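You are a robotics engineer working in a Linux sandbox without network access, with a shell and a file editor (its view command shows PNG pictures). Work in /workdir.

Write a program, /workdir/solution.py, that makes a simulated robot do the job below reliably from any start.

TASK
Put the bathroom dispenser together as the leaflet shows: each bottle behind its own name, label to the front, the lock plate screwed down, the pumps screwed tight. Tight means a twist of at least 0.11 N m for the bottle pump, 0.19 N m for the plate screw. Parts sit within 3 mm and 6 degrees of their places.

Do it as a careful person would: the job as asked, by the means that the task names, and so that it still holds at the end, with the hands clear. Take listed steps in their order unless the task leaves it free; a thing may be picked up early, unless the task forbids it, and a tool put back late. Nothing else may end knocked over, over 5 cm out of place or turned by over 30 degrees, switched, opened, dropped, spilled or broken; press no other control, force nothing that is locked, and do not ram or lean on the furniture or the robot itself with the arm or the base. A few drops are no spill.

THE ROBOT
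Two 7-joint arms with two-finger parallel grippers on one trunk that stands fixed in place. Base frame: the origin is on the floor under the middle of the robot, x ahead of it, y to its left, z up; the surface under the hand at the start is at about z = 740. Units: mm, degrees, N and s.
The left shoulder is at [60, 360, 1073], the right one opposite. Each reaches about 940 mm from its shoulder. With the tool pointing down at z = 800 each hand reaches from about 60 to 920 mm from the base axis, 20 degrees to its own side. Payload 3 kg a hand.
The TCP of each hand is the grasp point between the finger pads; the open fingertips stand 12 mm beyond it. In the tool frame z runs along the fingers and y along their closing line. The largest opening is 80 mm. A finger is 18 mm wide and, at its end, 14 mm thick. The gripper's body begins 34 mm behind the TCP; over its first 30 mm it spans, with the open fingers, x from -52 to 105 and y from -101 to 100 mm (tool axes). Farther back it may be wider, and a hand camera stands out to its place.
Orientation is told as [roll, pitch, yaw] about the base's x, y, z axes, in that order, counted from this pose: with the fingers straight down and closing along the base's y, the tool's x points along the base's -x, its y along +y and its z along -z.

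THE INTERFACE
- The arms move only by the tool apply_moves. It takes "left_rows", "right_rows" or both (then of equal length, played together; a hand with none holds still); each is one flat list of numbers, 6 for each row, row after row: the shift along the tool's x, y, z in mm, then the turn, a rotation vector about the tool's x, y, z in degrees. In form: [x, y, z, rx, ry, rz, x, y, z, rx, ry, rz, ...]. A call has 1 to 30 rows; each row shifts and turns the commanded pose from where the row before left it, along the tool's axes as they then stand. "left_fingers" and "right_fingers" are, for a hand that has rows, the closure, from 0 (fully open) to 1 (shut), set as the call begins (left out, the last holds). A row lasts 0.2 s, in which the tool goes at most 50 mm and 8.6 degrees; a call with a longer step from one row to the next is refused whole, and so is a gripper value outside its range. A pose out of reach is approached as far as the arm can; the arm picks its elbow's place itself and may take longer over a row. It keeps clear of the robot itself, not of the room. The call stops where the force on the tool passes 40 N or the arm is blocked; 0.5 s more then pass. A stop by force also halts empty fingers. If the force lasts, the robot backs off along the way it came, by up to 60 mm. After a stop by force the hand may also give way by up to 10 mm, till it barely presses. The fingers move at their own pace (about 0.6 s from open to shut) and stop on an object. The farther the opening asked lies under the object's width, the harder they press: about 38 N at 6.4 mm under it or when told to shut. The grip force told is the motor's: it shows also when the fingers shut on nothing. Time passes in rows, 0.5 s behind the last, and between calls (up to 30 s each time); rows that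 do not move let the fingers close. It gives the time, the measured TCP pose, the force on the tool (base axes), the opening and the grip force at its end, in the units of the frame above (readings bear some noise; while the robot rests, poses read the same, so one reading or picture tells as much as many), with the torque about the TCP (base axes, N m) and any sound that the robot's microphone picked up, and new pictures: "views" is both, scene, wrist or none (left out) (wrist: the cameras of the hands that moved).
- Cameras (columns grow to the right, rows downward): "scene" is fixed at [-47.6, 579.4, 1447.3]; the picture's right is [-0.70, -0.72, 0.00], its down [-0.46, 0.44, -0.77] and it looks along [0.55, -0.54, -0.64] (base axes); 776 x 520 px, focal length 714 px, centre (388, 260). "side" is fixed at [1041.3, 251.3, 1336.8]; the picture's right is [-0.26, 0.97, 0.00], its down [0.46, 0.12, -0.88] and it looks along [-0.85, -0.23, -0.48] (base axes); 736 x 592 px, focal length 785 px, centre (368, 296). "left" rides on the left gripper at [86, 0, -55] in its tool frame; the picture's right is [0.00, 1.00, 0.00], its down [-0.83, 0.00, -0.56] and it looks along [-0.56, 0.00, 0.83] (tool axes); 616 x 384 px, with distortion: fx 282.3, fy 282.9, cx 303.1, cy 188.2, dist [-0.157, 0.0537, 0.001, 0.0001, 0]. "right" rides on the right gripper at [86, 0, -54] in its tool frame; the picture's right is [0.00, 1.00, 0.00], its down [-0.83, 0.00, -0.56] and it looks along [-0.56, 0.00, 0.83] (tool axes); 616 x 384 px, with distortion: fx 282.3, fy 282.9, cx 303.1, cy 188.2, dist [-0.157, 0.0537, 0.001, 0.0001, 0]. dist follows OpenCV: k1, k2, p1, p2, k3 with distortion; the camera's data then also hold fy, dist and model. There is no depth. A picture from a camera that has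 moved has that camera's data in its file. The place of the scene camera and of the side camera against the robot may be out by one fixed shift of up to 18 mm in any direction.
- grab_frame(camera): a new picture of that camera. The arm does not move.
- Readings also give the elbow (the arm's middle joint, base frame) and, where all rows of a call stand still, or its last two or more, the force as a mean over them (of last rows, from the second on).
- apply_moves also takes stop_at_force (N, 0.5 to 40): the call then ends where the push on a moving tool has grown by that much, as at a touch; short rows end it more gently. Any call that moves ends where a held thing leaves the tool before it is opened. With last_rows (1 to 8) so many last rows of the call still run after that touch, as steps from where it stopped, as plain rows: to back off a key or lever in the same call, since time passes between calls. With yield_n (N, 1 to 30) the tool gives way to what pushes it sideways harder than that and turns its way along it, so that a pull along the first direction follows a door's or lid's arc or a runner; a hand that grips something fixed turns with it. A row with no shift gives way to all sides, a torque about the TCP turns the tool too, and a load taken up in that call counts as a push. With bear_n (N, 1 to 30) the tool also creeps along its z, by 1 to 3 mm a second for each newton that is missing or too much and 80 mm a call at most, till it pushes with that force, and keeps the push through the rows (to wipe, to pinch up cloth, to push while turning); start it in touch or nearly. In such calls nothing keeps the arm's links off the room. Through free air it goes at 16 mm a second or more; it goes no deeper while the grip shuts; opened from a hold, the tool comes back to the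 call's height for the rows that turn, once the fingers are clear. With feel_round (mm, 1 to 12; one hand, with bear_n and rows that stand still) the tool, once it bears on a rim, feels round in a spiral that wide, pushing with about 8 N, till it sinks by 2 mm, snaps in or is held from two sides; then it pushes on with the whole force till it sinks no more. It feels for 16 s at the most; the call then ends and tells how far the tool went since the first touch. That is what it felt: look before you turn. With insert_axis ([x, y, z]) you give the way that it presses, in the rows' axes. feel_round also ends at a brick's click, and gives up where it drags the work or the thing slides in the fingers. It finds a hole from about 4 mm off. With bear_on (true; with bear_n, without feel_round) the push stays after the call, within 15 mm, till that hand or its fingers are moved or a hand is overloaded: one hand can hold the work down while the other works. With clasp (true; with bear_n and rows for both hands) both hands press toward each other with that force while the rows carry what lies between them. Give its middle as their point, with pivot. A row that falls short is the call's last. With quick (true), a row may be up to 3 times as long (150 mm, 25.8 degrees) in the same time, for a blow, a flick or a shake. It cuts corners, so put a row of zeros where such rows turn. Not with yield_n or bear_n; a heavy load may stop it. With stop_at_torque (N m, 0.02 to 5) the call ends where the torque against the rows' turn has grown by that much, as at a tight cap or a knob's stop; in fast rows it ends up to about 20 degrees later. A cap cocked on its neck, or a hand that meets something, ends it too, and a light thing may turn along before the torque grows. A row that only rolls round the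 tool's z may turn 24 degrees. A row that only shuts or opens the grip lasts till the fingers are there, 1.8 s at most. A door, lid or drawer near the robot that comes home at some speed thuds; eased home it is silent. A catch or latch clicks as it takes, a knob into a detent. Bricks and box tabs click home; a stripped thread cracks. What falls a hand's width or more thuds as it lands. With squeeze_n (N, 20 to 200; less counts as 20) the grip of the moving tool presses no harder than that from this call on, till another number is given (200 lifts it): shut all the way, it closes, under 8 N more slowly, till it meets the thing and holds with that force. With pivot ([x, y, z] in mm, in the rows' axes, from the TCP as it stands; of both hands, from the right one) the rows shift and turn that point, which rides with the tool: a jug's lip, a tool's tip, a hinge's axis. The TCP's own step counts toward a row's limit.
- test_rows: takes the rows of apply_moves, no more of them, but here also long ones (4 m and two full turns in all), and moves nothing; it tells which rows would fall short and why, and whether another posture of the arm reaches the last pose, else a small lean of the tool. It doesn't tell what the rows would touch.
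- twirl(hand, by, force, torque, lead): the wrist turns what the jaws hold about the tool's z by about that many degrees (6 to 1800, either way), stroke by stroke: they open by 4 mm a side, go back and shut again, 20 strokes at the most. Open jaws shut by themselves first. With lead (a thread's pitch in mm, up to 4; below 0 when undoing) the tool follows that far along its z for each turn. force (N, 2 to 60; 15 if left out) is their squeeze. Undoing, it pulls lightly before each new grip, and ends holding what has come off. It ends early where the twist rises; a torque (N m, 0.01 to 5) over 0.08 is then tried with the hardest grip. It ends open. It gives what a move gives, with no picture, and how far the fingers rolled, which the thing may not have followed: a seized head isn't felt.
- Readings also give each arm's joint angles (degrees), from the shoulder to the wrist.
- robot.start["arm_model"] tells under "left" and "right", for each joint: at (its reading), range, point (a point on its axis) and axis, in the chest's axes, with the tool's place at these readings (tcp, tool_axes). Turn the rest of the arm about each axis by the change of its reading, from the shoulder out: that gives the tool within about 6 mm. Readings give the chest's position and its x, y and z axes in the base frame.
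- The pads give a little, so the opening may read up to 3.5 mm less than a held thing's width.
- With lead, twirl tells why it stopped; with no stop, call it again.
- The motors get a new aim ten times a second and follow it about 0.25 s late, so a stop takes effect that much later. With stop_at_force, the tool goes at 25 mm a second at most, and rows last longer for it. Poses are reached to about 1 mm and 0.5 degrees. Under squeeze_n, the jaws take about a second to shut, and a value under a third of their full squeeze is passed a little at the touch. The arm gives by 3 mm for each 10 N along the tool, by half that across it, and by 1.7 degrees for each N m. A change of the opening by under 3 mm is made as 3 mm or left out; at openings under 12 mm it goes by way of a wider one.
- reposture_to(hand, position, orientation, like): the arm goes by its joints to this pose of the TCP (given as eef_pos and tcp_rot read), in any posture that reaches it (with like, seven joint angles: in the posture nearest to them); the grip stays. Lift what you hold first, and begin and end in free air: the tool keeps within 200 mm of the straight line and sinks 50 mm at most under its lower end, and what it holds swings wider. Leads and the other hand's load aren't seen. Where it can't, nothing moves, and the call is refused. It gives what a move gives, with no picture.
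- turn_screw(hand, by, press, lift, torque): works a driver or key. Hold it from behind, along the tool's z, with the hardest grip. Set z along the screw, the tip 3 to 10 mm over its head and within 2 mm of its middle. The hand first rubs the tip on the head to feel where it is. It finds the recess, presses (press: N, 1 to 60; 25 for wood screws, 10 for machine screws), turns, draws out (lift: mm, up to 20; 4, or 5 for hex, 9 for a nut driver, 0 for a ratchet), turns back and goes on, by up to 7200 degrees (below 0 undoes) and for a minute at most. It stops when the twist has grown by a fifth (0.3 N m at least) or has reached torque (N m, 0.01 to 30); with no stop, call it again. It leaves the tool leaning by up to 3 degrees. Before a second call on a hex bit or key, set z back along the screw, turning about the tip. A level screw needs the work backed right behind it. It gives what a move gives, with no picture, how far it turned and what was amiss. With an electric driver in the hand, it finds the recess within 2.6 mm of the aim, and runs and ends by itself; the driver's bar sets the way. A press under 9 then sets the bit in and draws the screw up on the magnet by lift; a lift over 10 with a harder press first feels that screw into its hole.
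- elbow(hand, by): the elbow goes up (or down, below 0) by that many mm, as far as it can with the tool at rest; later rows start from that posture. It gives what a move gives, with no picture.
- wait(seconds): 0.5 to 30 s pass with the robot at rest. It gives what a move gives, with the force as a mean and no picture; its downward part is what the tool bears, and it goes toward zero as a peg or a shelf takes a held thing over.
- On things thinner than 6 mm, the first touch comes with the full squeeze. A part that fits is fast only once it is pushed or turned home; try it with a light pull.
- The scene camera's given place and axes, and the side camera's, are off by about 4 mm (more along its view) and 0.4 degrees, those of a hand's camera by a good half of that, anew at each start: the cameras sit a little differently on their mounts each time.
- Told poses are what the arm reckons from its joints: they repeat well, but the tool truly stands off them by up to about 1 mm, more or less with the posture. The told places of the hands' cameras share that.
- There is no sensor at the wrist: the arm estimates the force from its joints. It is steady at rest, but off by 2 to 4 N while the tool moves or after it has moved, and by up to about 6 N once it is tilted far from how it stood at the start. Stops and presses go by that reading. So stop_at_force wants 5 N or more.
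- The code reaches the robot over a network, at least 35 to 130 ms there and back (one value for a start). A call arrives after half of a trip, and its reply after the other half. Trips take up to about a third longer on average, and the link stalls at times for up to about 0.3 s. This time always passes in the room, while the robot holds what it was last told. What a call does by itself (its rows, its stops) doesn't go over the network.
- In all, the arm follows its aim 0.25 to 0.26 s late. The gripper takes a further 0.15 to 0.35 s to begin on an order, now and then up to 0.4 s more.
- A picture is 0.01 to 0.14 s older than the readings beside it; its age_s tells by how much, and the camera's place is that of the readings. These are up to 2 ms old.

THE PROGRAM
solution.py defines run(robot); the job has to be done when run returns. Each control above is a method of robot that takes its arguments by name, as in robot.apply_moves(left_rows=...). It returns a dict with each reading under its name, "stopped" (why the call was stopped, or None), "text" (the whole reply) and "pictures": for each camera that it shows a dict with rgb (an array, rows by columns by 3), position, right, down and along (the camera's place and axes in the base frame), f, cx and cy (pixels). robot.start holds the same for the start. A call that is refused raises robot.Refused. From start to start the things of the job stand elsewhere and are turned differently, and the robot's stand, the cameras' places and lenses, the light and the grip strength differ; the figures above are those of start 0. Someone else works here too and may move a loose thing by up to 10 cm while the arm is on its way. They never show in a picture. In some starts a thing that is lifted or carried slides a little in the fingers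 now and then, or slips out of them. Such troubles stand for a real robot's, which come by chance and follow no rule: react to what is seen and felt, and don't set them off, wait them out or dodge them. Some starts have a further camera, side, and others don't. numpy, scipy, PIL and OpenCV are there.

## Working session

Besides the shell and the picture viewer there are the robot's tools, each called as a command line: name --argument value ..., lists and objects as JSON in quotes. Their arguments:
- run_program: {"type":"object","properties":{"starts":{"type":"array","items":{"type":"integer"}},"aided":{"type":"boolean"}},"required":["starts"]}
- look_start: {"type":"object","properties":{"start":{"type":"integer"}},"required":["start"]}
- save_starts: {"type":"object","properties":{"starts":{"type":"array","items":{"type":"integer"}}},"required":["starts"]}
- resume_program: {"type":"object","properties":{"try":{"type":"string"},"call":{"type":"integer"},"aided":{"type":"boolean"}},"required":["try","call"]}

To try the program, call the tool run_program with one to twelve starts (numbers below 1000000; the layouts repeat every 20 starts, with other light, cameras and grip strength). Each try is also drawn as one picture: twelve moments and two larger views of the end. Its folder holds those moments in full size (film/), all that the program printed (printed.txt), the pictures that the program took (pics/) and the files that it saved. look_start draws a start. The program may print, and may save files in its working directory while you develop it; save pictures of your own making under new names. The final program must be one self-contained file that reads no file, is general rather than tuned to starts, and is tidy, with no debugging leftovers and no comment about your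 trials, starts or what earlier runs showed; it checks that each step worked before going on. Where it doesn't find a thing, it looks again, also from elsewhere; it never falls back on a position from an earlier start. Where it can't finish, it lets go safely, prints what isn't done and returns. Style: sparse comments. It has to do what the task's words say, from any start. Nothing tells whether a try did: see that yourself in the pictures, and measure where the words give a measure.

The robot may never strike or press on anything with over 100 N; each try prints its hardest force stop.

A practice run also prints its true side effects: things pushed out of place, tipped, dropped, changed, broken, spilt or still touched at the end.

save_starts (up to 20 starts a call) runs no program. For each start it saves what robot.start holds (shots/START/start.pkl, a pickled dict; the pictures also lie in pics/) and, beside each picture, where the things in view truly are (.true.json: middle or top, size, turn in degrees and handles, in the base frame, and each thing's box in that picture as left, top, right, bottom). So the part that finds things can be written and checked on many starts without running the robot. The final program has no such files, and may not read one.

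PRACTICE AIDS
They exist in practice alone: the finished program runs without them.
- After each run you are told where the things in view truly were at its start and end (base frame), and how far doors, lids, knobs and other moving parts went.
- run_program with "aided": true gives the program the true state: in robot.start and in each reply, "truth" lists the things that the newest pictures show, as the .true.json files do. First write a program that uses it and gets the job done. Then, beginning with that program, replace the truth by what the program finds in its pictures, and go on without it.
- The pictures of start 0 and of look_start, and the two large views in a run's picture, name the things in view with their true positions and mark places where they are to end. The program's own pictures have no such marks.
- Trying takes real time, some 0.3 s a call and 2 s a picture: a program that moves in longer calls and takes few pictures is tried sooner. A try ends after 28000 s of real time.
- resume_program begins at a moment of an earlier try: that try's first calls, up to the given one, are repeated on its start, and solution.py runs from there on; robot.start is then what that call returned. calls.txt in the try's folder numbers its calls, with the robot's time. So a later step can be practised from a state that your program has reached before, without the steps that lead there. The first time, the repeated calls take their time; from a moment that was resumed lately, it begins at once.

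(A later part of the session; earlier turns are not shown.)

```bash
cd /workdir; cat dev/src/g_job.py | head -520
```

```text
# ---------------------------------------------------------------- moving things

APPROACH = 130.0
STEEP, FLAT_HAND = 58.0, 105.0
Plan = namedtuple("Plan", "cost hand grasp")


def anything(hand, grasp):
    return 0.0


def turned(seat):
    """A seat for a round thing, at all yaws."""
    return [Thing(None, compose(seat.local, upright((0, 0, 0), yaw)), carrier=seat.carrier) for yaw in range(0, 360, 30)]


def room_between(given, taken):
    """The gap between two hands while a thing passes from one grasp to the other."""
    shapes = [Thing(gripper(round(opening)), backed(given.pose, back))
              for opening, back in ((given.width, 0), (given.opening, 0), (given.opening, 40))]
    obstacles = Obstacles(shapes)
    return min(obstacles.clearance(gripper(taken.opening), backed(taken.pose, back)) for back in (0, 30, 60))


class Mover(Finder):
    """Chooses hands and grasps, and takes things up. A purpose tells what it costs to go on with a hand and a grasp."""

    def to_seats(self, thing, seats, tilt=None, only=None):
        """With a tilt, rough grasps will do too, as long as the hand ends up leaning no more than that."""
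        obstacles = self.scene.obstacles(thing)

        def purpose(hand, grasp):
            if only not in (None, hand) or grasp.rough and not tilt:
                return np.inf
            poses = [raised(compose(seat.pose, grasp.pose), 4 * grasp.rough) for seat in seats]
            poses = [pose for pose in poses if -pose[1][2, 2] > np.cos(np.radians(tilt or 90))]
            awkward = [4 * ramp(R[2, 2], -0.5, 0) for _, R in poses]
            return (hand.ease(poses, [grasp] * len(poses), obstacles) + awkward).min(initial=np.inf)

        return purpose

    def to_hands(self, wanted):
        def purpose(hand, grasp):
            gap = max((room_between(grasp, end) for end in wanted.get(hand.other, ())), default=0)
            return 3 * ramp(-gap, -12, -4) if gap > 4 else np.inf

        return purpose

    def plan(self, thing, purpose, start=None, grasps=None):
        """The easiest hand and grasp for a purpose, or None."""
        ghost, obstacles = Thing(thing.model, start or thing.pose), self.scene.obstacles(thing)
        grasps = [grasp for grasp in grasps or self.scene.grasps(ghost) if -grip_on(ghost, grasp)[1][2, 2] > 0.5]
        tools, itself, best = [grip_on(ghost, grasp) for grasp in grasps], Obstacles([ghost]), Plan(np.inf, None, None)
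        for hand in self.hands:
            if not hand.load:
                costs = hand.ease(tools, grasps, obstacles) + [grasp.cost for grasp in grasps]
                for i in np.argsort(costs):
                    if costs[i] < best.cost and itself.clearance(gripper(grasps[i].opening), tools[i]) > 1:
                        best = min(best, Plan(costs[i] + purpose(hand, grasps[i]), hand, grasps[i]), key=lambda plan: plan.cost)
        return best if best.hand else None

    def take(self, thing, plan):
        if not plan:
            for hand in self.hands:
                hand.misses.clear()
            raise Trouble(f"no hand can get at the {thing.name}")
        plan.hand.other.park()
        plan.hand.pick(thing, plan.grasp)
        return plan.hand

    def free_spots(self, thing, lying):
        """Groups of seats on open parts of the board, the nearest and roomiest first."""
        model, obstacles = thing.model, self.scene.obstacles(thing)
        tall = obstacles.cloud[obstacles.cloud[:, 2] > self.scene.floor + 45]
        stances = [(tilt, height) for tilt, height, _ in model.stances
                   if (tilt[2, 2] < 0.7) == lying and abs(height + (model.corners @ tilt[2]).min()) < 3]
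        if model is PUMP and lying and not thing.held:
            stances = [(spin(Y * 90) @ spin(Z * -thing.roll), stances[0][1])]
        spots = carry(self.board.pose, lattice(np.linspace(-90, 90, 5), np.arange(-270, 271, 45), 0))

        def remoteness(spot):
            return norm((spot - thing.middle)[:2]) - 8 * min(120, np.linalg.norm((tall - spot)[:, :2], axis=1).min())

        for spot in sorted(spots, key=remoteness):
            turns = [(spin(Z * yaw) @ self.board.R @ tilt, height) for yaw in range(0, 360, 45) for tilt, height in stances]
            seats = [Thing(model, (at_height(spot - R @ model.middle, self.scene.floor + height), R)) for R, height in turns]
            seats = [seat for seat in seats if self.scene.on_board(seat.corners).all()
                     and obstacles.clearance(model, raised(seat.pose, 10)) > 8]
            if seats:
                yield seats

    def open_spot(self):
        """A point of bare board near its middle, with room round it."""
        cloud = self.scene.obstacles().cloud[:, :2]
        spots = carry(self.board.pose, lattice(np.linspace(-60, 90, 6), np.arange(-240, 241, 30), 0))
        return min(spots, key=lambda spot: norm(spot - self.board.p) - 8 * min(70, np.linalg.norm(cloud - spot[:2], axis=1).min()))

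    def set_down(self, hand, seats):
        thing, seat = hand.load, hand.easiest(seats)
        if seat.carrier:
            return hand.put_in(seat, 15 - thing.model.corners[:, 2].min(), 4)
        hand.other.park()
        hand.bring(raised(hand.holding_at(seat.pose), 25))
        if hand.lower(seat.pose) > 8 and not seat.lies:
            raise Trouble(f"the {thing.name} does not come to stand on the board")
        hand.leave(None)
        thing.pose, thing.found = seat.pose, not seat.lies
        hand.withdraw(min(80, hand.width + 18))

    def put_aside(self, hand):
        """Leaves a hand's load where it is safe."""
        thing = hand.load
        holes = [turned(seat) for seat in self.seats(thing) if thing in self.pumps + self.screws and self.is_free(seat, thing)]
        for stops in itertools.chain(holes, self.free_spots(thing, False), self.free_spots(thing, True)):
            if np.isfinite(self.to_seats(thing, stops, FLAT_HAND if stops[0].carrier else STEEP)(hand, hand.grasp)):
                return self.set_down(hand, stops)
        raise Trouble(f"there is no room to put the {thing.name} down")

    def stand_up(self, thing, stops, tilt):
        self.set_down(self.fetch(thing, self.to_seats(thing, stops, tilt)), stops)
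        self.find(thing)

    def rough_grasps(self, thing):
        """The most promising ways to get hold of a thing at all."""
        grasps = self.scene.grasps(thing) + (self.scene.snatches(thing) if thing.tipped else [])
        obstacles, tools = self.scene.obstacles(thing), [grip_on(thing, grasp) for grasp in grasps]
        costs = np.min([hand.ease(tools, grasps, obstacles) for hand in self.hands], axis=0) + [grasp.cost for grasp in grasps]
        grasps = [grasps[i] for i in np.argsort(costs)[:50] if np.isfinite(costs[i])]
        return [self.scene.centred(thing, grasp, obstacles) if grasp.start else grasp for grasp in grasps]

    def shift(self, thing, purpose):
        """Moves a thing to where it can be taken up for a purpose."""
        grasps, options = self.rough_grasps(thing), []
        for stops in itertools.islice(self.free_spots(thing, thing.tipped), 14 if grasps else 0):
            for stop in stops:
                onward = self.plan(thing, purpose, stop.pose)
                if onward:
                    options.append((onward.cost + norm(stop.p - thing.p) / 300, stop))
        best = None
        for cost, stop in sorted(options, key=lambda option: option[0]):
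            plan = (not best or cost < best[0] - 2) and self.plan(thing, self.to_seats(thing, [stop], STEEP), grasps=grasps)
            if plan and (not best or cost + plan.cost < best[0]):
                best = cost + plan.cost, plan, stop
        if best:
            self.set_down(self.take(thing, best[1]), [best[2]])
            self.find(thing)

    def pushers(self, thing, way):
        """The costs of pushing a thing this way with the shut fingers, and the poses from which they start."""
        itself, ahead, ground = Obstacles([thing]), unit(way), thing.corners[:, 2].min()
        levels = (0.8,) if thing in self.screws else (2, REST_HEIGHT + 3)
        for turn, lean, level, aside in itertools.product(SIDES, (0, 20, -20, 40, -40), levels, (0, -6, 6)):
            R = pointing(heading(way) + turn, lean)
            ends = FINGER_ENDS @ R.T
            edge = ends[ends[:, 2] < ends[:, 2].min() + 1].mean(0)
            p = at_height(thing.middle + aside * np.cross(Z, ahead), ground + level) - edge
            backs = (back for back in range(0, 200, 4) if itself.clearance(gripper(0), (p - back * ahead, R)) > 3)
            back = next(backs, 0)
            if back:
                yield abs(lean) / 20 + level / 10 + abs(aside) / 5, (p - back * ahead, R)

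    def sweep(self, thing, purpose):
        """Pushes a hemmed-in thing along the board to where there is more room."""
        scene, obstacles, shut = self.scene, self.scene.obstacles(thing), Grasp(None, 0, 0)
        tall = obstacles.cloud[obstacles.cloud[:, 2] > scene.floor + 45, :2]
        least = min(0, obstacles.clearance(thing.model, raised(thing.pose, 2)) - 1.5)
        lengthwise = unit(at_height(thing.R[:, 2] + 1e-6, 0))
        options = []
        for ahead in (lengthwise, -lengthwise, *ring(0 * Z, 1, 16) @ self.holder.R.T):
            for length in range(10, 161, 10):
                end = Thing(thing.model, raised((thing.p + length * ahead, thing.R), 2))
                gap = obstacles.clearance(thing.model, end.pose)
                if gap < least or scene.on_board(end.corners, -8).mean() < scene.on_board(thing.corners, -8).mean():
                    break
                if length in (30, 60, 100, 160):
                    room = min(120, np.linalg.norm(tall - end.middle[:2], axis=1).min())
                    stuck = not self.plan(thing, purpose, (thing.p + length * ahead, thing.R))
                    options.append((length / 40 - room / 25 - gap / 10 + 6 * stuck, length * ahead))
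        best = np.inf, None, None, None
        for base, way in sorted(options, key=lambda option: option[0]):
            pushers = [(cost, (p, R)) for cost, (p, R) in (self.pushers(thing, way) if base < best[0] - 2 else ())
                       if all(obstacles.clearance(gripper(0), (p + share * way, R)) > 1.5 for share in np.linspace(0, 1, 9))]
            for hand in (hand for hand in self.hands if pushers and not hand.load):
                costs = base + vec(*(cost for cost, _ in pushers))
                for share in (0, 1):
                    costs += hand.ease([(p + share * way, R) for _, (p, R) in pushers], [shut] * len(pushers), obstacles) / 2
                best = min(best, (costs.min(), hand, pushers[costs.argmin()][1], way), key=lambda entry: entry[0])
        if best[1]:
            best[1].push(thing, *best[2:])
            self.find(thing)

    def shed(self, hand):
        """Lets a screw that sits askew in the fingers down on the bare board."""
        screw, spot = hand.load, self.open_spot()
        tools = [(spot + Z * FINGERTIP, pointing(yaw)) for yaw in range(0, 360, 30)]
        tool = tools[np.argmin(hand.ease([raised(tool, 1) for tool in tools], [Grasp(None, 30, 0)] * len(tools), self.scene.obstacles()))]
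        hand.bring(raised(tool, 22))
        hand.sink(raised(tool, 1), 8, 1.5)
        hand.leave(None)
        screw.pose, screw.found = upright(spot), False
        hand.withdraw(30)

    def fetch(self, thing, purpose):
        """Takes a thing up for a purpose, first moving it to a better place if need be."""
        if thing.held:
            if np.isfinite(purpose(thing.carrier, thing.carrier.grasp)):
                return thing.carrier
            self.put_aside(thing.carrier)
            self.find(thing)
        plan = self.plan(thing, purpose)
        for help_out in (self.shift, self.sweep)[thing in self.screws:]:
            if not plan:
                help_out(thing, purpose)
                plan = self.plan(thing, purpose)
        return self.take(thing, plan)

    def meeting(self, thing, grips):
        """The cost and the pose of the best place over the board for two hands to hold a thing by these grips."""
        scene, obstacles = self.scene, self.scene.obstacles(thing)
        axes = [grips[hand][1][:, 2] for hand in self.hands]
        middle = np.mean([grips[hand][0] for hand in self.hands], axis=0)
        level = Rotation.align_vectors([(0, 1, -1), (0, -1, -1)], axes)[0].as_matrix()
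        poses, costs = [], []
        for x, y, yaw, lean in itertools.product((-75, -45, 0), (-60, 0, 60), (0, 25, -25), (0, 15, -15)):
            R = spin(Z * yaw) @ spin(X * lean) @ level
            p = vec(self.board.p[0] + x, y, 0) - R @ middle
            parts = [Thing(thing.model, (p, R))] + [Thing(gripper(60), compose((p, R), grip)) for grip in grips.values()]
            lowest = min(part.corners[:, 2].min() for part in parts)
            for height in (25, 70, 120, scene.ceiling - scene.floor + 10):
                poses.append((p + Z * (scene.floor + height - lowest), R))
                costs.append((carry(poses[-1], thing.model.middle)[2] - scene.floor) / 10 + 3 * (x < -60))
        tools = [[backed(compose(pose, grips[hand]), back) for pose in poses] for hand in self.hands for back in (0, APPROACH)]
        _, rooms, knuckles = zip(*(self.hands[i // 2].postures(row) for i, row in enumerate(tools)))
        costs = np.where(np.min(rooms, axis=0) > 5, costs - np.min(rooms, axis=0).clip(0, 25), np.inf)
        for i in np.argsort(costs)[:np.isfinite(costs).sum()]:
            if (obstacles.clearance(thing.model, poses[i]) > 12
                    and all(obstacles.clearance(gripper(60), row[i]) > 20 for row in tools)
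                    and all(obstacles.distance(row[i]) > WRIST_RADIUS + 20 for row in knuckles)):
                return costs[i], poses[i]
        return np.inf, None

    def hand_over(self, thing, grasps):
        """Passes a held thing to the other hand, which takes it by one of the grasps."""
        giver, taker = thing.carrier, thing.carrier.other
        held = inverse(thing.local)
        options = []
        for grasp in grasps:
            gap = room_between(giver.grasp._replace(pose=held), grasp)
            cost, pose = self.meeting(thing, {giver: held, taker: grasp.pose}) if gap > 3 else (np.inf, None)
            options.append((cost - min(gap, 15) + 5 * grasp.cost, grasp, pose))
        _, grasp, pose = min(options, key=lambda option: option[0])
        if not pose:
            raise Trouble(f"the {thing.name} can't be passed to the {taker.name} hand")

        def before(back):
            return backed(compose(thing.pose, grasp.pose), back)

        taker.park()
        giver.bring(giver.holding_at(pose))
        taker.reach(before(APPROACH), grasp.opening)
        for back in (60, 0):
            taker.check(thing)
            if taker.sink(before(back)):
                raise Trouble(f"the fingers met something on their way to the {thing.name}")
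        taker.close_on(thing, grasp)
        giver.load = None
        giver.grip(giver.grasp.opening)
        giver.go(backed(giver.aim, APPROACH), step=20.0)
        giver.park()
        taker.feel_load()


# ---------------------------------------------------------------- the job

TRIES = 10
STROKE = 186.5
TOUCH_OFFSET = 0.8
SCREW_TWIST, PUMP_TWIST = 0.3, 0.16


def turn_since(before, after, about):
    """How far the tool has turned clockwise, seen from above."""
    return about + wrap(swing_twist(before)[1] - swing_twist(after)[1] - about)


def seat_over(points, z):
    """The pose whose y axis runs from the last point to the first."""
    return upright(at_height(np.mean(points, axis=0), z), heading(points[0] - points[-1]) - 90)


class Job(Mover):

    def __init__(self, link):
        super().__init__(link)
        self.done, self.redone, self.driver_home = set(), Counter(), None
        self.screw_in, self.proud, self.pump_on, self.to_turn = {}, {}, {}, {}

    def seat_bottle(self, bottle):
        seat = self.holder.seat(0, self.pocket[bottle], POCKET_FLOOR)
        for thing in (self.holder, *(other for other in self.bottles if other not in self.done and other is not bottle), bottle):
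            self.find(thing)
        if bottle.fallen:
            self.stand_up(bottle, sum(itertools.islice(self.free_spots(bottle, False), 4), []), STEEP)
        if not bottle.held:
            self.read_label(bottle)
        self.fetch(bottle, self.to_seats(bottle, [seat])).put_in(seat, POCKET_RIM - POCKET_FLOOR + 18, 18)
        bottle.pose = seat.pose
        view = self.look_at_side(bottle, 0)
        if not self.scene.shows(bottle, [view]):
            raise Trouble(f"the {bottle.name} does not stand in its pocket")
        bottle.pose = seat.pose
        if self.faces(bottle, [view]).get(0, 1) < PRINTED / 2:
            self.labelled.discard(bottle)
            raise Trouble(f"the {bottle.name} does not show its label")
        self.done.add(bottle)

    def plate_seats(self):
        return [self.holder.seat(0, 0, POST_HEIGHT, yaw=yaw) for yaw in (0, 180)]

    def take_plate(self):
        self.find(self.plate)
        only = None if self.done.issuperset(self.bottles) else self.right
        self.fetch(self.plate, self.to_seats(self.plate, self.plate_seats(), only=only))

    def measure_tops(self):
        """Locates the holder by its posts. Returns the middles of the necks, in the holder's frame."""
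        def tops():
            return ([self.holder.at(0, y, POST_HEIGHT) for y in POSTS],
                    [self.holder.at(0, y, POCKET_FLOOR + BOTTLE_HEIGHT) for y in POCKETS])

        self.find(self.holder)
        hand = self.plate.carrier.other
        hand.other.park()
        view = hand.look_at(np.vstack(tops()), self.holder, distances=(200, 240))
        hand.check(self.holder, view)
        self.holder.pose = seat_over([centre_of(POST_TOP, top, view, "post") for top in tops()[0]], self.holder.p[2])
        return carry(inverse(self.holder.pose), [centre_of(MOUTH, top, view, "neck") for top in tops()[1]])

    def lay_plate(self):
        hand, necks = self.plate.carrier, self.measure_tops()
        seat = hand.easiest(self.plate_seats())
        over_necks = Thing(None, compose(seat_over(necks, POST_HEIGHT), (0 * Z, seat.local[1])), carrier=self.holder)
        height = necks[0][2] - POST_HEIGHT
        hand.hover(over_necks, height + 6)
        for _ in range(3):
            view = hand.view()
            hand.check(self.plate, view)
            view.moving.clear()
            guess = min(carry(self.holder.pose, necks), key=lambda neck: norm(neck - view.eye[0]))
            error = centre_of(MOUTH, guess, view, "neck") - guess
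            self.holder.pose = self.holder.p + error, self.holder.R
            hand.settle(raised(hand.holding_at(over_necks.pose), height + 6), self.plate.local[0])
            if norm(error) < 1.5:
                break
        hand.lower_in(raised(over_necks.pose, height - 9), 5, np.inf)
        if not hand.sink(raised(hand.holding_at(seat.pose), 6), 15, 3.0):
            hand.settle(raised(hand.holding_at(seat.pose), 6), self.plate.local[0])
        hand.lower_in(seat.pose, 7)
        hand.leave(self.holder)
        hand.withdraw(hand.grasp.opening)
        self.plate.pose = seat.pose
        if not self.confirm(self.plate):
            raise Trouble("the lock plate does not lie on its posts")
        self.done.add(self.plate)

    def spare(self, things, used, place):
        """The handiest of the things that are not used up."""
        def handiness(thing):
            plan = thing.found and not thing.held and self.plan(thing, anything)
            away = norm((thing.p - place)[:2])
            return not thing.held, not thing.found, away > 10, not plan, thing.fallen, away + 50 * (plan.cost if plan else 0)

        return min((thing for thing in things if thing not in used.values()), key=handiness)

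    def start_screw(self, y):
        """Stands a screw in a post. One that lies is first stood up in the post that a level hand gets at."""
        screw = self.spare(self.screws, self.screw_in, self.plate.at(0, y, 0))
        self.find(screw)
        if screw.carrier is self.plate and abs(screw.local[0][1] - y) < 9:
            self.screw_in[y], self.proud[screw] = screw, np.inf
            return
        post = max(POSTS) if screw.fallen else y
        seats = turned(self.plate.seat(0, post, PLATE_THICKNESS + SCREW_LOOSE))
        hand = self.fetch(screw, self.to_seats(screw, seats, FLAT_HAND))
        seat, depth = hand.easiest(seats), SCREW_LENGTH - SCREW_LOOSE
        hand.hover(seat, depth + 7)
        self.gauge_screw(hand, raised((seat.p + 8 * unit(at_height(self.plate.p, seat.p[2]) - seat.p), seat.R), depth))
        for look in range(4):
            hand.settle(raised(hand.holding_at(seat.pose), depth + 5), screw.local[0], 0.3)
            if look == 3 or not self.aim_screw(hand, post):
                break
        try:
            hand.lower_in(seat.pose, 1.6, 6)
        except Trouble:
            if hand.load_slid or not hand.is_caught():
                raise
        hand.leave(self.plate)
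        if post == y:
            self.screw_in[y], self.proud[screw] = screw, np.inf
        hand.withdraw(hand.grasp.opening)

    def gauge_screw(self, hand, beside):
        """Touches the plate beside the hole, which tells how far the screw stands out of the fingers."""
        hand.go(raised(hand.holding_at(beside), 6))
        gap = hand.lower(beside)
        hand.load.pose = raised(hand.load.pose, -gap)
        hand.shift(Z * 5)

    def aim_screw(self, hand, y):
        """Locates the plate's hole and the held screw's recess. Returns whether the two have to be lined up anew."""
        screw, view, hole = hand.load, hand.view(), self.plate.at(0, y, PLATE_THICKNESS)
        with suppress(Trouble):
            self.plate.pose = self.plate.p + centre_of(HOLE, hole, view, "screw hole", SURE_MATCH) - hole, self.plate.R
        view.moving.clear()
        try:
            screw.pose = centre_of(HOLE, screw.p, view, "screw's head", 0.6), screw.R
            if screw.crosswise and abs(shank_offset(screw, view)) > 1.3:
                raise Trouble("the screw sits askew in the fingers")
        except Trouble:
            self.shed(hand)
            raise
        return norm((screw.p - self.plate.at(0, y, 0))[:2]) > 0.5

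    def stroke_start(self, hand, screw):
        """The yaw from which the wrist can turn a whole stroke clockwise."""
        return hand.yaw_for(screw.p, hand.WRIST_MID) + STROKE / 2

    def locate_head(self, hand, screw):
        view = hand.view()
        hand.check(self.plate, view)
        in_hole = screw.local
        if fit(screw, [view], [self.plate], vec(2, 2, 0, 0, 0, 0), reaches=(3, 2, 2)) < GOOD_MATCH:
            screw.local = in_hole

    def feel_head(self, hand, screw, y):
        """Touches the screw in a post with the shut fingers. Returns how far its head stands proud."""
        hand.check(self.plate)
        head, R = self.plate.seat(0, y, PLATE_THICKNESS + SCREW_HEAD), hand.aim[1]
        hand.grip(0)
        hand.go((head.p + Z * (FINGERTIP + 11), R), step=10.0)
        hand.sink((head.p + Z * (FINGERTIP - 7), R), 6, 1.5)
        proud = hand.pose[0][2] - FINGERTIP - TOUCH_OFFSET - head.p[2]
        screw.pose = raised(head.pose, proud)
        hand.go((screw.p + Z * 24, R), step=10.0)
        hand.grip(20)
        return proud

    def twiddle(self, hand, screw, travel, leaning):
        """Turns a screw with the fingers, as far as takes it down by this much. One that leans is first pinched straight."""
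        (p, R), lead = (screw.p + Z * SCREW.grasps[0].pose[0][2], hand.aim[1]), SCREW_PITCH * STROKE / 360
        lowest = self.plate.at(0, 0, PLATE_THICKNESS)[2] + FINGERTIP + TOUCH_OFFSET + 0.6
        hand.settle((p + Z * 12, R))
        if hand.sink((at_height(p, max(p[2], lowest)), R)):
            raise Trouble("the fingers met something on their way to the screw")
        for turn in (90, -90) * 2 * leaning:
            hand.grip(0, 20)
            hand.grip(20)
            hand.roll(turn)
        for z in np.maximum(lowest, p[2] - np.arange(0, travel, lead)):
            hand.settle((at_height(p, z), R), tolerance=0.6)
            if hand.grip(0, 20) < 6:
                break
            hand.play([[0, 0, min(1.5, z - lowest), 0, 0, 0]])
            hand.roll(STROKE)
            hand.grip(20)
            hand.play([[0, 0, -3, 0, 0, 0]])
            hand.roll(-STROKE)
        hand.grip(20)
        hand.go((p + Z * 15, R), step=8.0)

    def run_down(self, y, rest):
        """Turns a screw in till its head is felt to be no more than this far above the plate."""
        screw = self.screw_in[y]
        hand = self.looker(screw.p)
        hand.reach((screw.p + Z * 30, pointing(self.stroke_start(hand, screw))), 20)
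        proud = self.feel_head(hand, screw, y)
        for _ in range(4):
            if rest + 1.3 < proud < 10:
                leaning = int(proud > SCREW_LOOSE - SCREW_HEAD + 1.6)
                if not leaning:
                    self.locate_head(hand, screw)
                self.twiddle(hand, screw, 0.5 if leaning else proud - rest, leaning)
                proud = self.feel_head(hand, screw, y)
        if not -2.5 < proud <= rest + 1.3:
            del self.screw_in[y]
            screw.found, screw.phantoms = False, [self.plate.at(0, y, PLATE_THICKNESS)] * bool(proud < 0)
            raise Trouble("the screw does not go down its thread")
        self.proud[screw] = rest

    def driving_room(self, hand, screw):
        start = self.stroke_start(hand, screw)
        return hand.room([(screw.p + Z * 220, pointing(start - turn)) for turn in np.linspace(0, STROKE, 4)]).min()

    def take_driver(self, screw):
        """Brings the screwdriver end-on into a hand that can turn the screw."""
        rooms = {hand: min(self.driving_room(hand, screw) for screw in self.screws if screw not in self.done) for hand in self.hands}
        users = [hand for hand in self.hands if rooms[hand] > 10] or [max(self.hands, key=lambda h: self.driving_room(h, screw))]
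        if self.driver.held and (self.driver.carrier.other if self.driver.crosswise else self.driver.carrier) not in users:
            self.return_driver()
        if not self.driver.held:
            self.find(self.driver)
            self.driver_home = self.driver_home or Thing(DRIVER, self.driver.pose)
            self.fetch(self.driver, self.to_hands(dict.fromkeys(users, DRIVER.grasps)))
        if self.driver.crosswise:
            self.hand_over(self.driver, DRIVER.grasps)
        return self.driver.carrier

    def return_driver(self):
        driver, homeward = self.driver, self.to_seats(self.driver, [self.driver_home], STEEP)
        if driver.held and not driver.crosswise:
            grasps = self.scene.grasps(self.driver_home)
            costs = [grasp.cost + min(12, homeward(driver.carrier.other, grasp)) for grasp in grasps]
            self.hand_over(driver, [grasp._replace(cost=cost) for grasp, cost in zip(grasps, costs)])
        self.find(driver)
        self.fetch(driver, homeward).put_in(self.driver_home, 15, 9)
        if not self.confirm(self.driver):
            raise Trouble("the screwdriver does not lie where it was put")
        self.driver_home = None
```

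```bash
cd /workdir; sed -n 520,760p dev/src/g_job.py; cat dev/mc.py
```

```text
        self.driver_home = None

    @property
    def tip(self):
        """The tip of the held screwdriver, in the tool's frame."""
        return carry(self.driver.local, DRIVER_TIP)

    def shift_tip(self, tip):
        """Swings and slides the screwdriver in the fingers so that its tip is here."""
        R = spin(swing_between(self.driver.local[1][:, 2], unit(tip))) @ self.driver.local[1]
        self.driver.local = tip - R @ DRIVER_TIP, R

    def locate_bit(self, hand, tool):
        """Looks at the screwdriver's bit against the bare board."""
        hand.bring(tool)
        view = hand.view()
        hand.check(self.driver, view)
        view.moving.clear()
        tip = self.driver.at(*DRIVER_TIP)
        bits = [Thing(BIT, (tip + x * hand.pose[1][:, 0], self.driver.R), "bit") for x in (0, -2, 2, -4, 4)]
        bit = max(bits, key=lambda bit: fit(bit, [view], (), vec(4, 2, 0, 0, 0, 0), hand.pose[1]))
        if bit.match < 0.35:
            raise Trouble("the screwdriver's bit is not where it was")
        self.shift_tip(carry(inverse(hand.pose), bit.p))

    def gauge_bit(self, hand):
        """Touches the plate with the bit, which tells how far along the camera's ray it is."""
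        hand.press(4, 5)
        eye, tip = hand.lens.mount[0], self.tip
        deeper = self.driver.at(*DRIVER_TIP)[2] - self.plate.at(0, 0, PLATE_THICKNESS)[2]
        if abs(deeper) > 8:
            raise Trouble("the screwdriver's bit does not reach the plate where it should")
        self.shift_tip(tip + (tip - eye) * deeper / (tip - eye)[2])

    def stroke(self, hand, idle):
        """Turns the screwdriver as far as the wrist goes. Returns whether the screw holds against it."""
        start, row = hand.pose[1], [0, 0, 0, *6.2 * unit(self.tip)]
        for _ in range(3):
            rows = int((STROKE - turn_since(start, hand.pose[1], STROKE / 2)) / 6.2)
            if rows < 2 or not hand.play([row] * rows, pivot=self.tip, bear_n=9, stop_at_torque=0.35):
                break
            twists = [0]
            while len(twists) < 6:
                twists.append(hand.nudge(self.tip, bear_n=9) - idle)
                if np.mean(twists[-2:]) > SCREW_TWIST:
                    return True
        return False

    def draw_bit(self, hand):
        """Eases the twist, so that the bit comes out without lifting the holder."""
        axis = unit(self.tip)
        for _ in range(4):
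            hand.play([[0, 0, 0, *axis * -3], STILL], pivot=self.tip)
            hand.play([[*axis * -5.5, 0, 0, 0]] * 2 + [STILL] * 2)
            if hand.read("wrist_force")[2] > -5:
                break
            hand.play([[*axis * 7, 0, 0, 0]])

    def tighten_screw(self, y):
        screw = self.screw_in[y]
        hand = self.take_driver(screw)
        start = pointing(self.stroke_start(hand, screw))
        beside = 11 * start[:, 1] * np.sign(start[:, 1] @ (self.plate.p - screw.p))
        screw.pose = self.plate.seat(0, y, PLATE_THICKNESS + SCREW_HEAD).pose

        def at(point):
            R = spin(swing_between(start @ unit(self.tip), -Z)) @ start
            return point - R @ self.tip, R

        hand.other.park()
        self.locate_bit(hand, at(self.open_spot() + Z * 40))
        hand.bring(at(screw.p + beside + Z * 14))
        idle = hand.idle_torque(self.tip)
        self.locate_head(hand, screw)
        hand.settle(at(screw.p + beside + Z * 2), self.tip)
        self.gauge_bit(hand)
        for shift in (0, 0, 1.2, -1.2, 0, 0):
            hand.go(at(screw.p + beside + Z * 5))
            self.locate_head(hand, screw)
            hand.settle(at(screw.p + shift * start[:, 0] + Z * 3), self.tip, 0.25)
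            hand.press(9, 5)
            tight = self.stroke(hand, idle)
            self.draw_bit(hand)
            if tight:
                self.done.add(screw)
                return hand.go(hand.above(raised(hand.aim, 25)), step=10.0)
        raise Trouble("the screw does not get tight")

    def set_pump(self, bottle):
        """Stands a pump in a bottle. It will be tight after whole turns, so its nozzle has to point to the front now."""
        seat = bottle.seat(0, 0, BOTTLE_HEIGHT + PUMP_LOOSE, yaw=wrap(self.holder.yaw - bottle.yaw))
        pump = self.spare(self.pumps, self.pump_on, bottle.p)
        self.find(pump)
        if pump.fallen:
            self.stand_up(pump, turned(seat), FLAT_HAND)
        if not pump.held:
            self.read_nozzle(pump)
        for _ in range(3):
            self.fetch(pump, self.to_seats(pump, [seat])).put_in(seat, PUMP_TUBE - PUMP_LOOSE + 10, 3)
            pump.pose = upright(at_height(pump.p, seat.p[2]), pump.yaw)
            self.read_nozzle(pump)
            if abs(wrap(pump.yaw - self.holder.yaw)) < 3.5:
                break
        self.pump_on[bottle], self.to_turn[pump] = pump, 360 * PUMP_TURNS

    def turn_pump(self, hand, pump, angle):
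        """One clockwise stroke on the collar. Where the thread ends, it goes on a little and returns the twist felt."""
        start = min((pointing(pump.yaw + half) for half in (0, 180)),
                    key=lambda R: abs(hand.wrist_angle(pump.p, R) - hand.side * angle / 2 - hand.WRIST_MID))
        over = pump.p + Z * 50, start
        if norm(hand.aim[0] - over[0]) > 10:
            hand.reach(over, 50)
        hand.go(over, opening=50)
        hand.check(pump)
        hand.settle((pump.p + Z * 50, start))
        if hand.sink((pump.p, start), step=8.0):
            raise Trouble("the fingers met something on their way to the pump")
        if hand.grip(0, PUMP.squeeze) < 28:
            raise Trouble("the pump was not gripped well")
        hand.press(4, 3)
        stopped = hand.roll(angle, 20, bear_n=4, stop_at_torque=0.8)
        at_end = angle > 0 and (stopped or self.to_turn[pump] < 190)
        twists = [hand.nudge(bear_n=4) for _ in range(5 if at_end else 0)]
        turned = turn_since(start, hand.pose[1], angle / 2)
        self.to_turn[pump] -= turned
        pump.pose = pump.p - Z * PUMP_PITCH * turned / 360, spin(Z * -turned) @ pump.R
        hand.grip(61)
        if hand.sink((pump.p + Z * 50, hand.aim[1]), step=8.0):
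            raise Trouble("the fingers caught on the pump")
        return np.mean(twists[2:]) - hand.idle_torque() if at_end else None

    def tighten_pump(self, bottle):
        """It is tight when the wrist feels the twist and the nozzle stays behind the fingers."""
        pump = self.pump_on[bottle]
        hand = min(self.hands, key=lambda hand: norm(bottle.p - hand.shoulder) + 0.3 * norm(bottle.p - hand.aim[0]))
        hand.other.park()
        for _ in range(10):
            twist = self.turn_pump(hand, pump, np.clip(self.to_turn[pump], 20, 180))
            if twist is not None:
                lag = self.read_nozzle(pump)
                self.to_turn[pump] += lag
                pump.pose = raised(pump.pose, PUMP_PITCH * lag / 360)
                if lag > 7 and twist > PUMP_TWIST:
                    break
        else:
            raise Trouble("the pump does not get tight")
        if self.to_turn[pump] > 180 or abs(wrap(pump.yaw - self.holder.yaw)) > 5 and self.redone[bottle] < 3:
            self.redone[bottle] += 1
            for _ in range(2 * PUMP_TURNS):
                self.turn_pump(hand, pump, -180)
            del self.pump_on[bottle]
            raise Trouble("it got tight at the wrong angle")
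        self.done.add(pump)

    def pending(self):
        """The steps that are still to do, in their order. The plate is taken before the middle bottle hems it in."""
        if not self.pocket:
            yield "find the parts", self.survey
        first, middle, last = sorted(self.bottles, key=lambda bottle: self.pocket.get(bottle, 0))
        for bottle in (first, last, middle):
            if bottle is middle and self.plate not in self.done and (self.plate.crosswise or not self.plate.held):
                yield "take the lock plate", self.take_plate
            if bottle not in self.done:
                yield f"seat the {bottle.name}", partial(self.seat_bottle, bottle)
        if self.plate not in self.done:
            yield "lay the lock plate", self.lay_plate
        posts = dict(zip(("left", "right"), POSTS))
        for side, rest in (("right", 2), ("left", 0), ("right", 0)):
            if posts[side] not in self.screw_in:
                yield f"put in the {side} screw", partial(self.start_screw, posts[side])
            if self.proud.get(self.screw_in.get(posts[side]), np.inf) > rest:
                yield f"turn in the {side} screw", partial(self.run_down, posts[side], rest)
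        for side, y in reversed(posts.items()):
            if self.screw_in.get(y) not in self.done:
                yield f"tighten the {side} screw", partial(self.tighten_screw, y)
        if self.driver_home:
            yield "put the screwdriver back", self.return_driver
        for bottle in (first, middle, last):
            if bottle not in self.pump_on:
                yield f"put a pump on the {bottle.name}", partial(self.set_pump, bottle)
            if self.pump_on.get(bottle) not in self.done:
                yield f"tighten the pump on the {bottle.name}", partial(self.tighten_pump, bottle)
        if self.board not in self.done:
            yield "clear the hands", self.clear

    def clear(self):
        for hand in self.hands:
            hand.park()
        self.done.add(self.board)

    def let_go(self, hand):
        if hand.load is self.driver:
            self.return_driver()
        else:
            self.put_aside(hand)

    def recover(self, afresh):
        """Brings both hands into free air and takes stock. To begin afresh, they put down what they were working with."""
        for hand in sorted(self.hands, key=lambda hand: bool(hand.load)):
            hand.retreat()
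        for hand in self.hands:
            if hand.load:
                hand.find_load()
        if self.pocket:
            self.find(self.holder)
        for hand in self.hands:
            if afresh and hand.load and (hand.load is not self.plate or self.done.issuperset(self.bottles)):
                self.let_go(hand)

    def assemble(self):
        tries, failed = Counter(), None
        while max(tries.values(), default=0) < TRIES:
            name = "take stock"
            try:
                if failed:
                    self.recover(afresh=tries[failed] % 3 == 0)
                name, step = next(self.pending(), (None, None))
                if not step:
                    return
                step()
                failed = None
            except Trouble as trouble:
                print(f"Could not {name}: {trouble}.")
                tries[name] += 1
                failed = name

    def give_up(self):
        """Puts down what the hands hold and takes them away, as far as that can be done."""
        for action in (Hand.retreat, self.let_go, Hand.park):
            for hand in self.hands:
                if hand.load or action != self.let_go:
                    with suppress(Trouble):
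                        action(hand)
# mc.py KIND N SEED [-v]: random resting poses of a dropped thing; can the step still be done (kinematic mock)?
import sys; ARGS=sys.argv[1:]; __name__='mc'
exec(open('/workdir/dev/mock.py').read())
import builtins, contextlib, io
USED=[]
for name in ('shift','sweep','stand_up'):
    def w(f,name=name):
        def g(self,t,*a):
            p=t.p; r=f(self,t,*a); USED.append(name[:2]+('' if norm(p-t.p)>1 else '-')); return r
        return g
    setattr(Mover,name,w(getattr(Mover,name)))
def state(kind,n,rng):
    m,job=setup(n,rng); job.survey(); H=job.holder
    order=sorted(job.bottles,key=job.pocket.get); order=[order[0],order[2],order[1]]
    k=rng.integers(3) if kind=='bottle' else 2+rng.integers(2) if kind=='plate' else 3
    for b in order[:k]: b.pose=H.seat(0,job.pocket[b],POCKET_FLOOR).pose; b.pass_to(H); job.done.add(b)
    if kind=='bottle':
        if k==2: job.take_plate()
        return m,job,order[k],partial(job.seat_bottle,order[k])
    if kind=='plate': return m,job,job.plate,job.take_plate
    job.plate.pose=H.seat(0,0,POST_HEIGHT).pose; job.plate.pass_to(H); job.done.add(job.plate)
    for s,y in list(zip(job.screws,POSTS[::-1]))[:1 if kind=='screw' else 2]:
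        s.carrier=None; s.pose=job.plate.seat(0,y,9).pose; s.pass_to(job.plate); job.screw_in[y]=s; job.proud[s]=0
    if kind=='screw': job.screws[1].carrier=None; return m,job,job.screws[1],partial(job.start_screw,POSTS[0])
    if kind=='driver': job.driver_home=Thing(DRIVER,job.driver.pose); return m,job,job.driver,partial(job.take_driver,job.screws[0])
    job.done.update(job.screws)
    for p,b in zip(job.pumps[:2],order[:2]): p.carrier=None; p.pose=b.seat(0,0,137).pose; p.pass_to(b); job.pump_on[b]=p
    job.pumps[2].carrier=None; return m,job,job.pumps[2],partial(job.set_pump,order[2])
def case(kind,seed):
    rng=np.random.default_rng(seed); n=int(rng.integers(20)); m,job,t,step=state(kind,n,rng)
    obs=job.scene.obstacles(t); stances=[s for s in t.model.stances if (s[0][2,2]<0.7 or kind=='plate') and abs(s[1]+(t.model.corners@s[0][2]).min())<3]
    while 1:
        tilt,h,_=stances[rng.integers(len(stances))]
        R=spin(Z*rng.uniform(0,360))@tilt
        c=job.board.at(rng.normal(-15,65),rng.normal({'pump':-120,'bottle':80,'screw':60}.get(kind,0),130),0)
        t.pose=(at_height(c-R@t.model.middle,750+h),R)
        if job.scene.on_board(t.middle[None],-8).all() and job.scene.on_board(t.corners,20).all() and obs.clearance(t.model,raised(t.pose,1))>0: break
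    where='L%-2d %s yaw %.0f'%(n,(t.middle-job.board.p)[:2].round(),heading(t.R[:,2] if t.lies else t.R[:,0]))
    USED.clear(); why=''; t0=time.time(); m.seen.clear()
    for i in range(4):
        try: step(); why=''; break
        except Trouble as e:
            why=str(e); job.recover(False)
    bad='; '.join('%s %.0f'%(k[1],v[0]) for k,v in m.seen.items() if 'load hits stands' not in k[1] and 'near' not in k[1] and v[0]<-1)
    return why,'%d %s %s %.0fs %s %s'%(seed,where,' '.join(USED),time.time()-t0,why,bad),bool(bad)
if len(ARGS)>2:
    kind,N,seed=ARGS[0],int(ARGS[1]),int(ARGS[2]); fails=0; sw=0
    for s in range(seed,seed+N):
        why,line,bad=case(kind,s); fails+=bool(why); sw+='sw ' in line
        if why or bad or '-v' in ARGS: print(line,flush=True)
    print(kind,'fails',fails,'of',N,'sweeps',sw)
```

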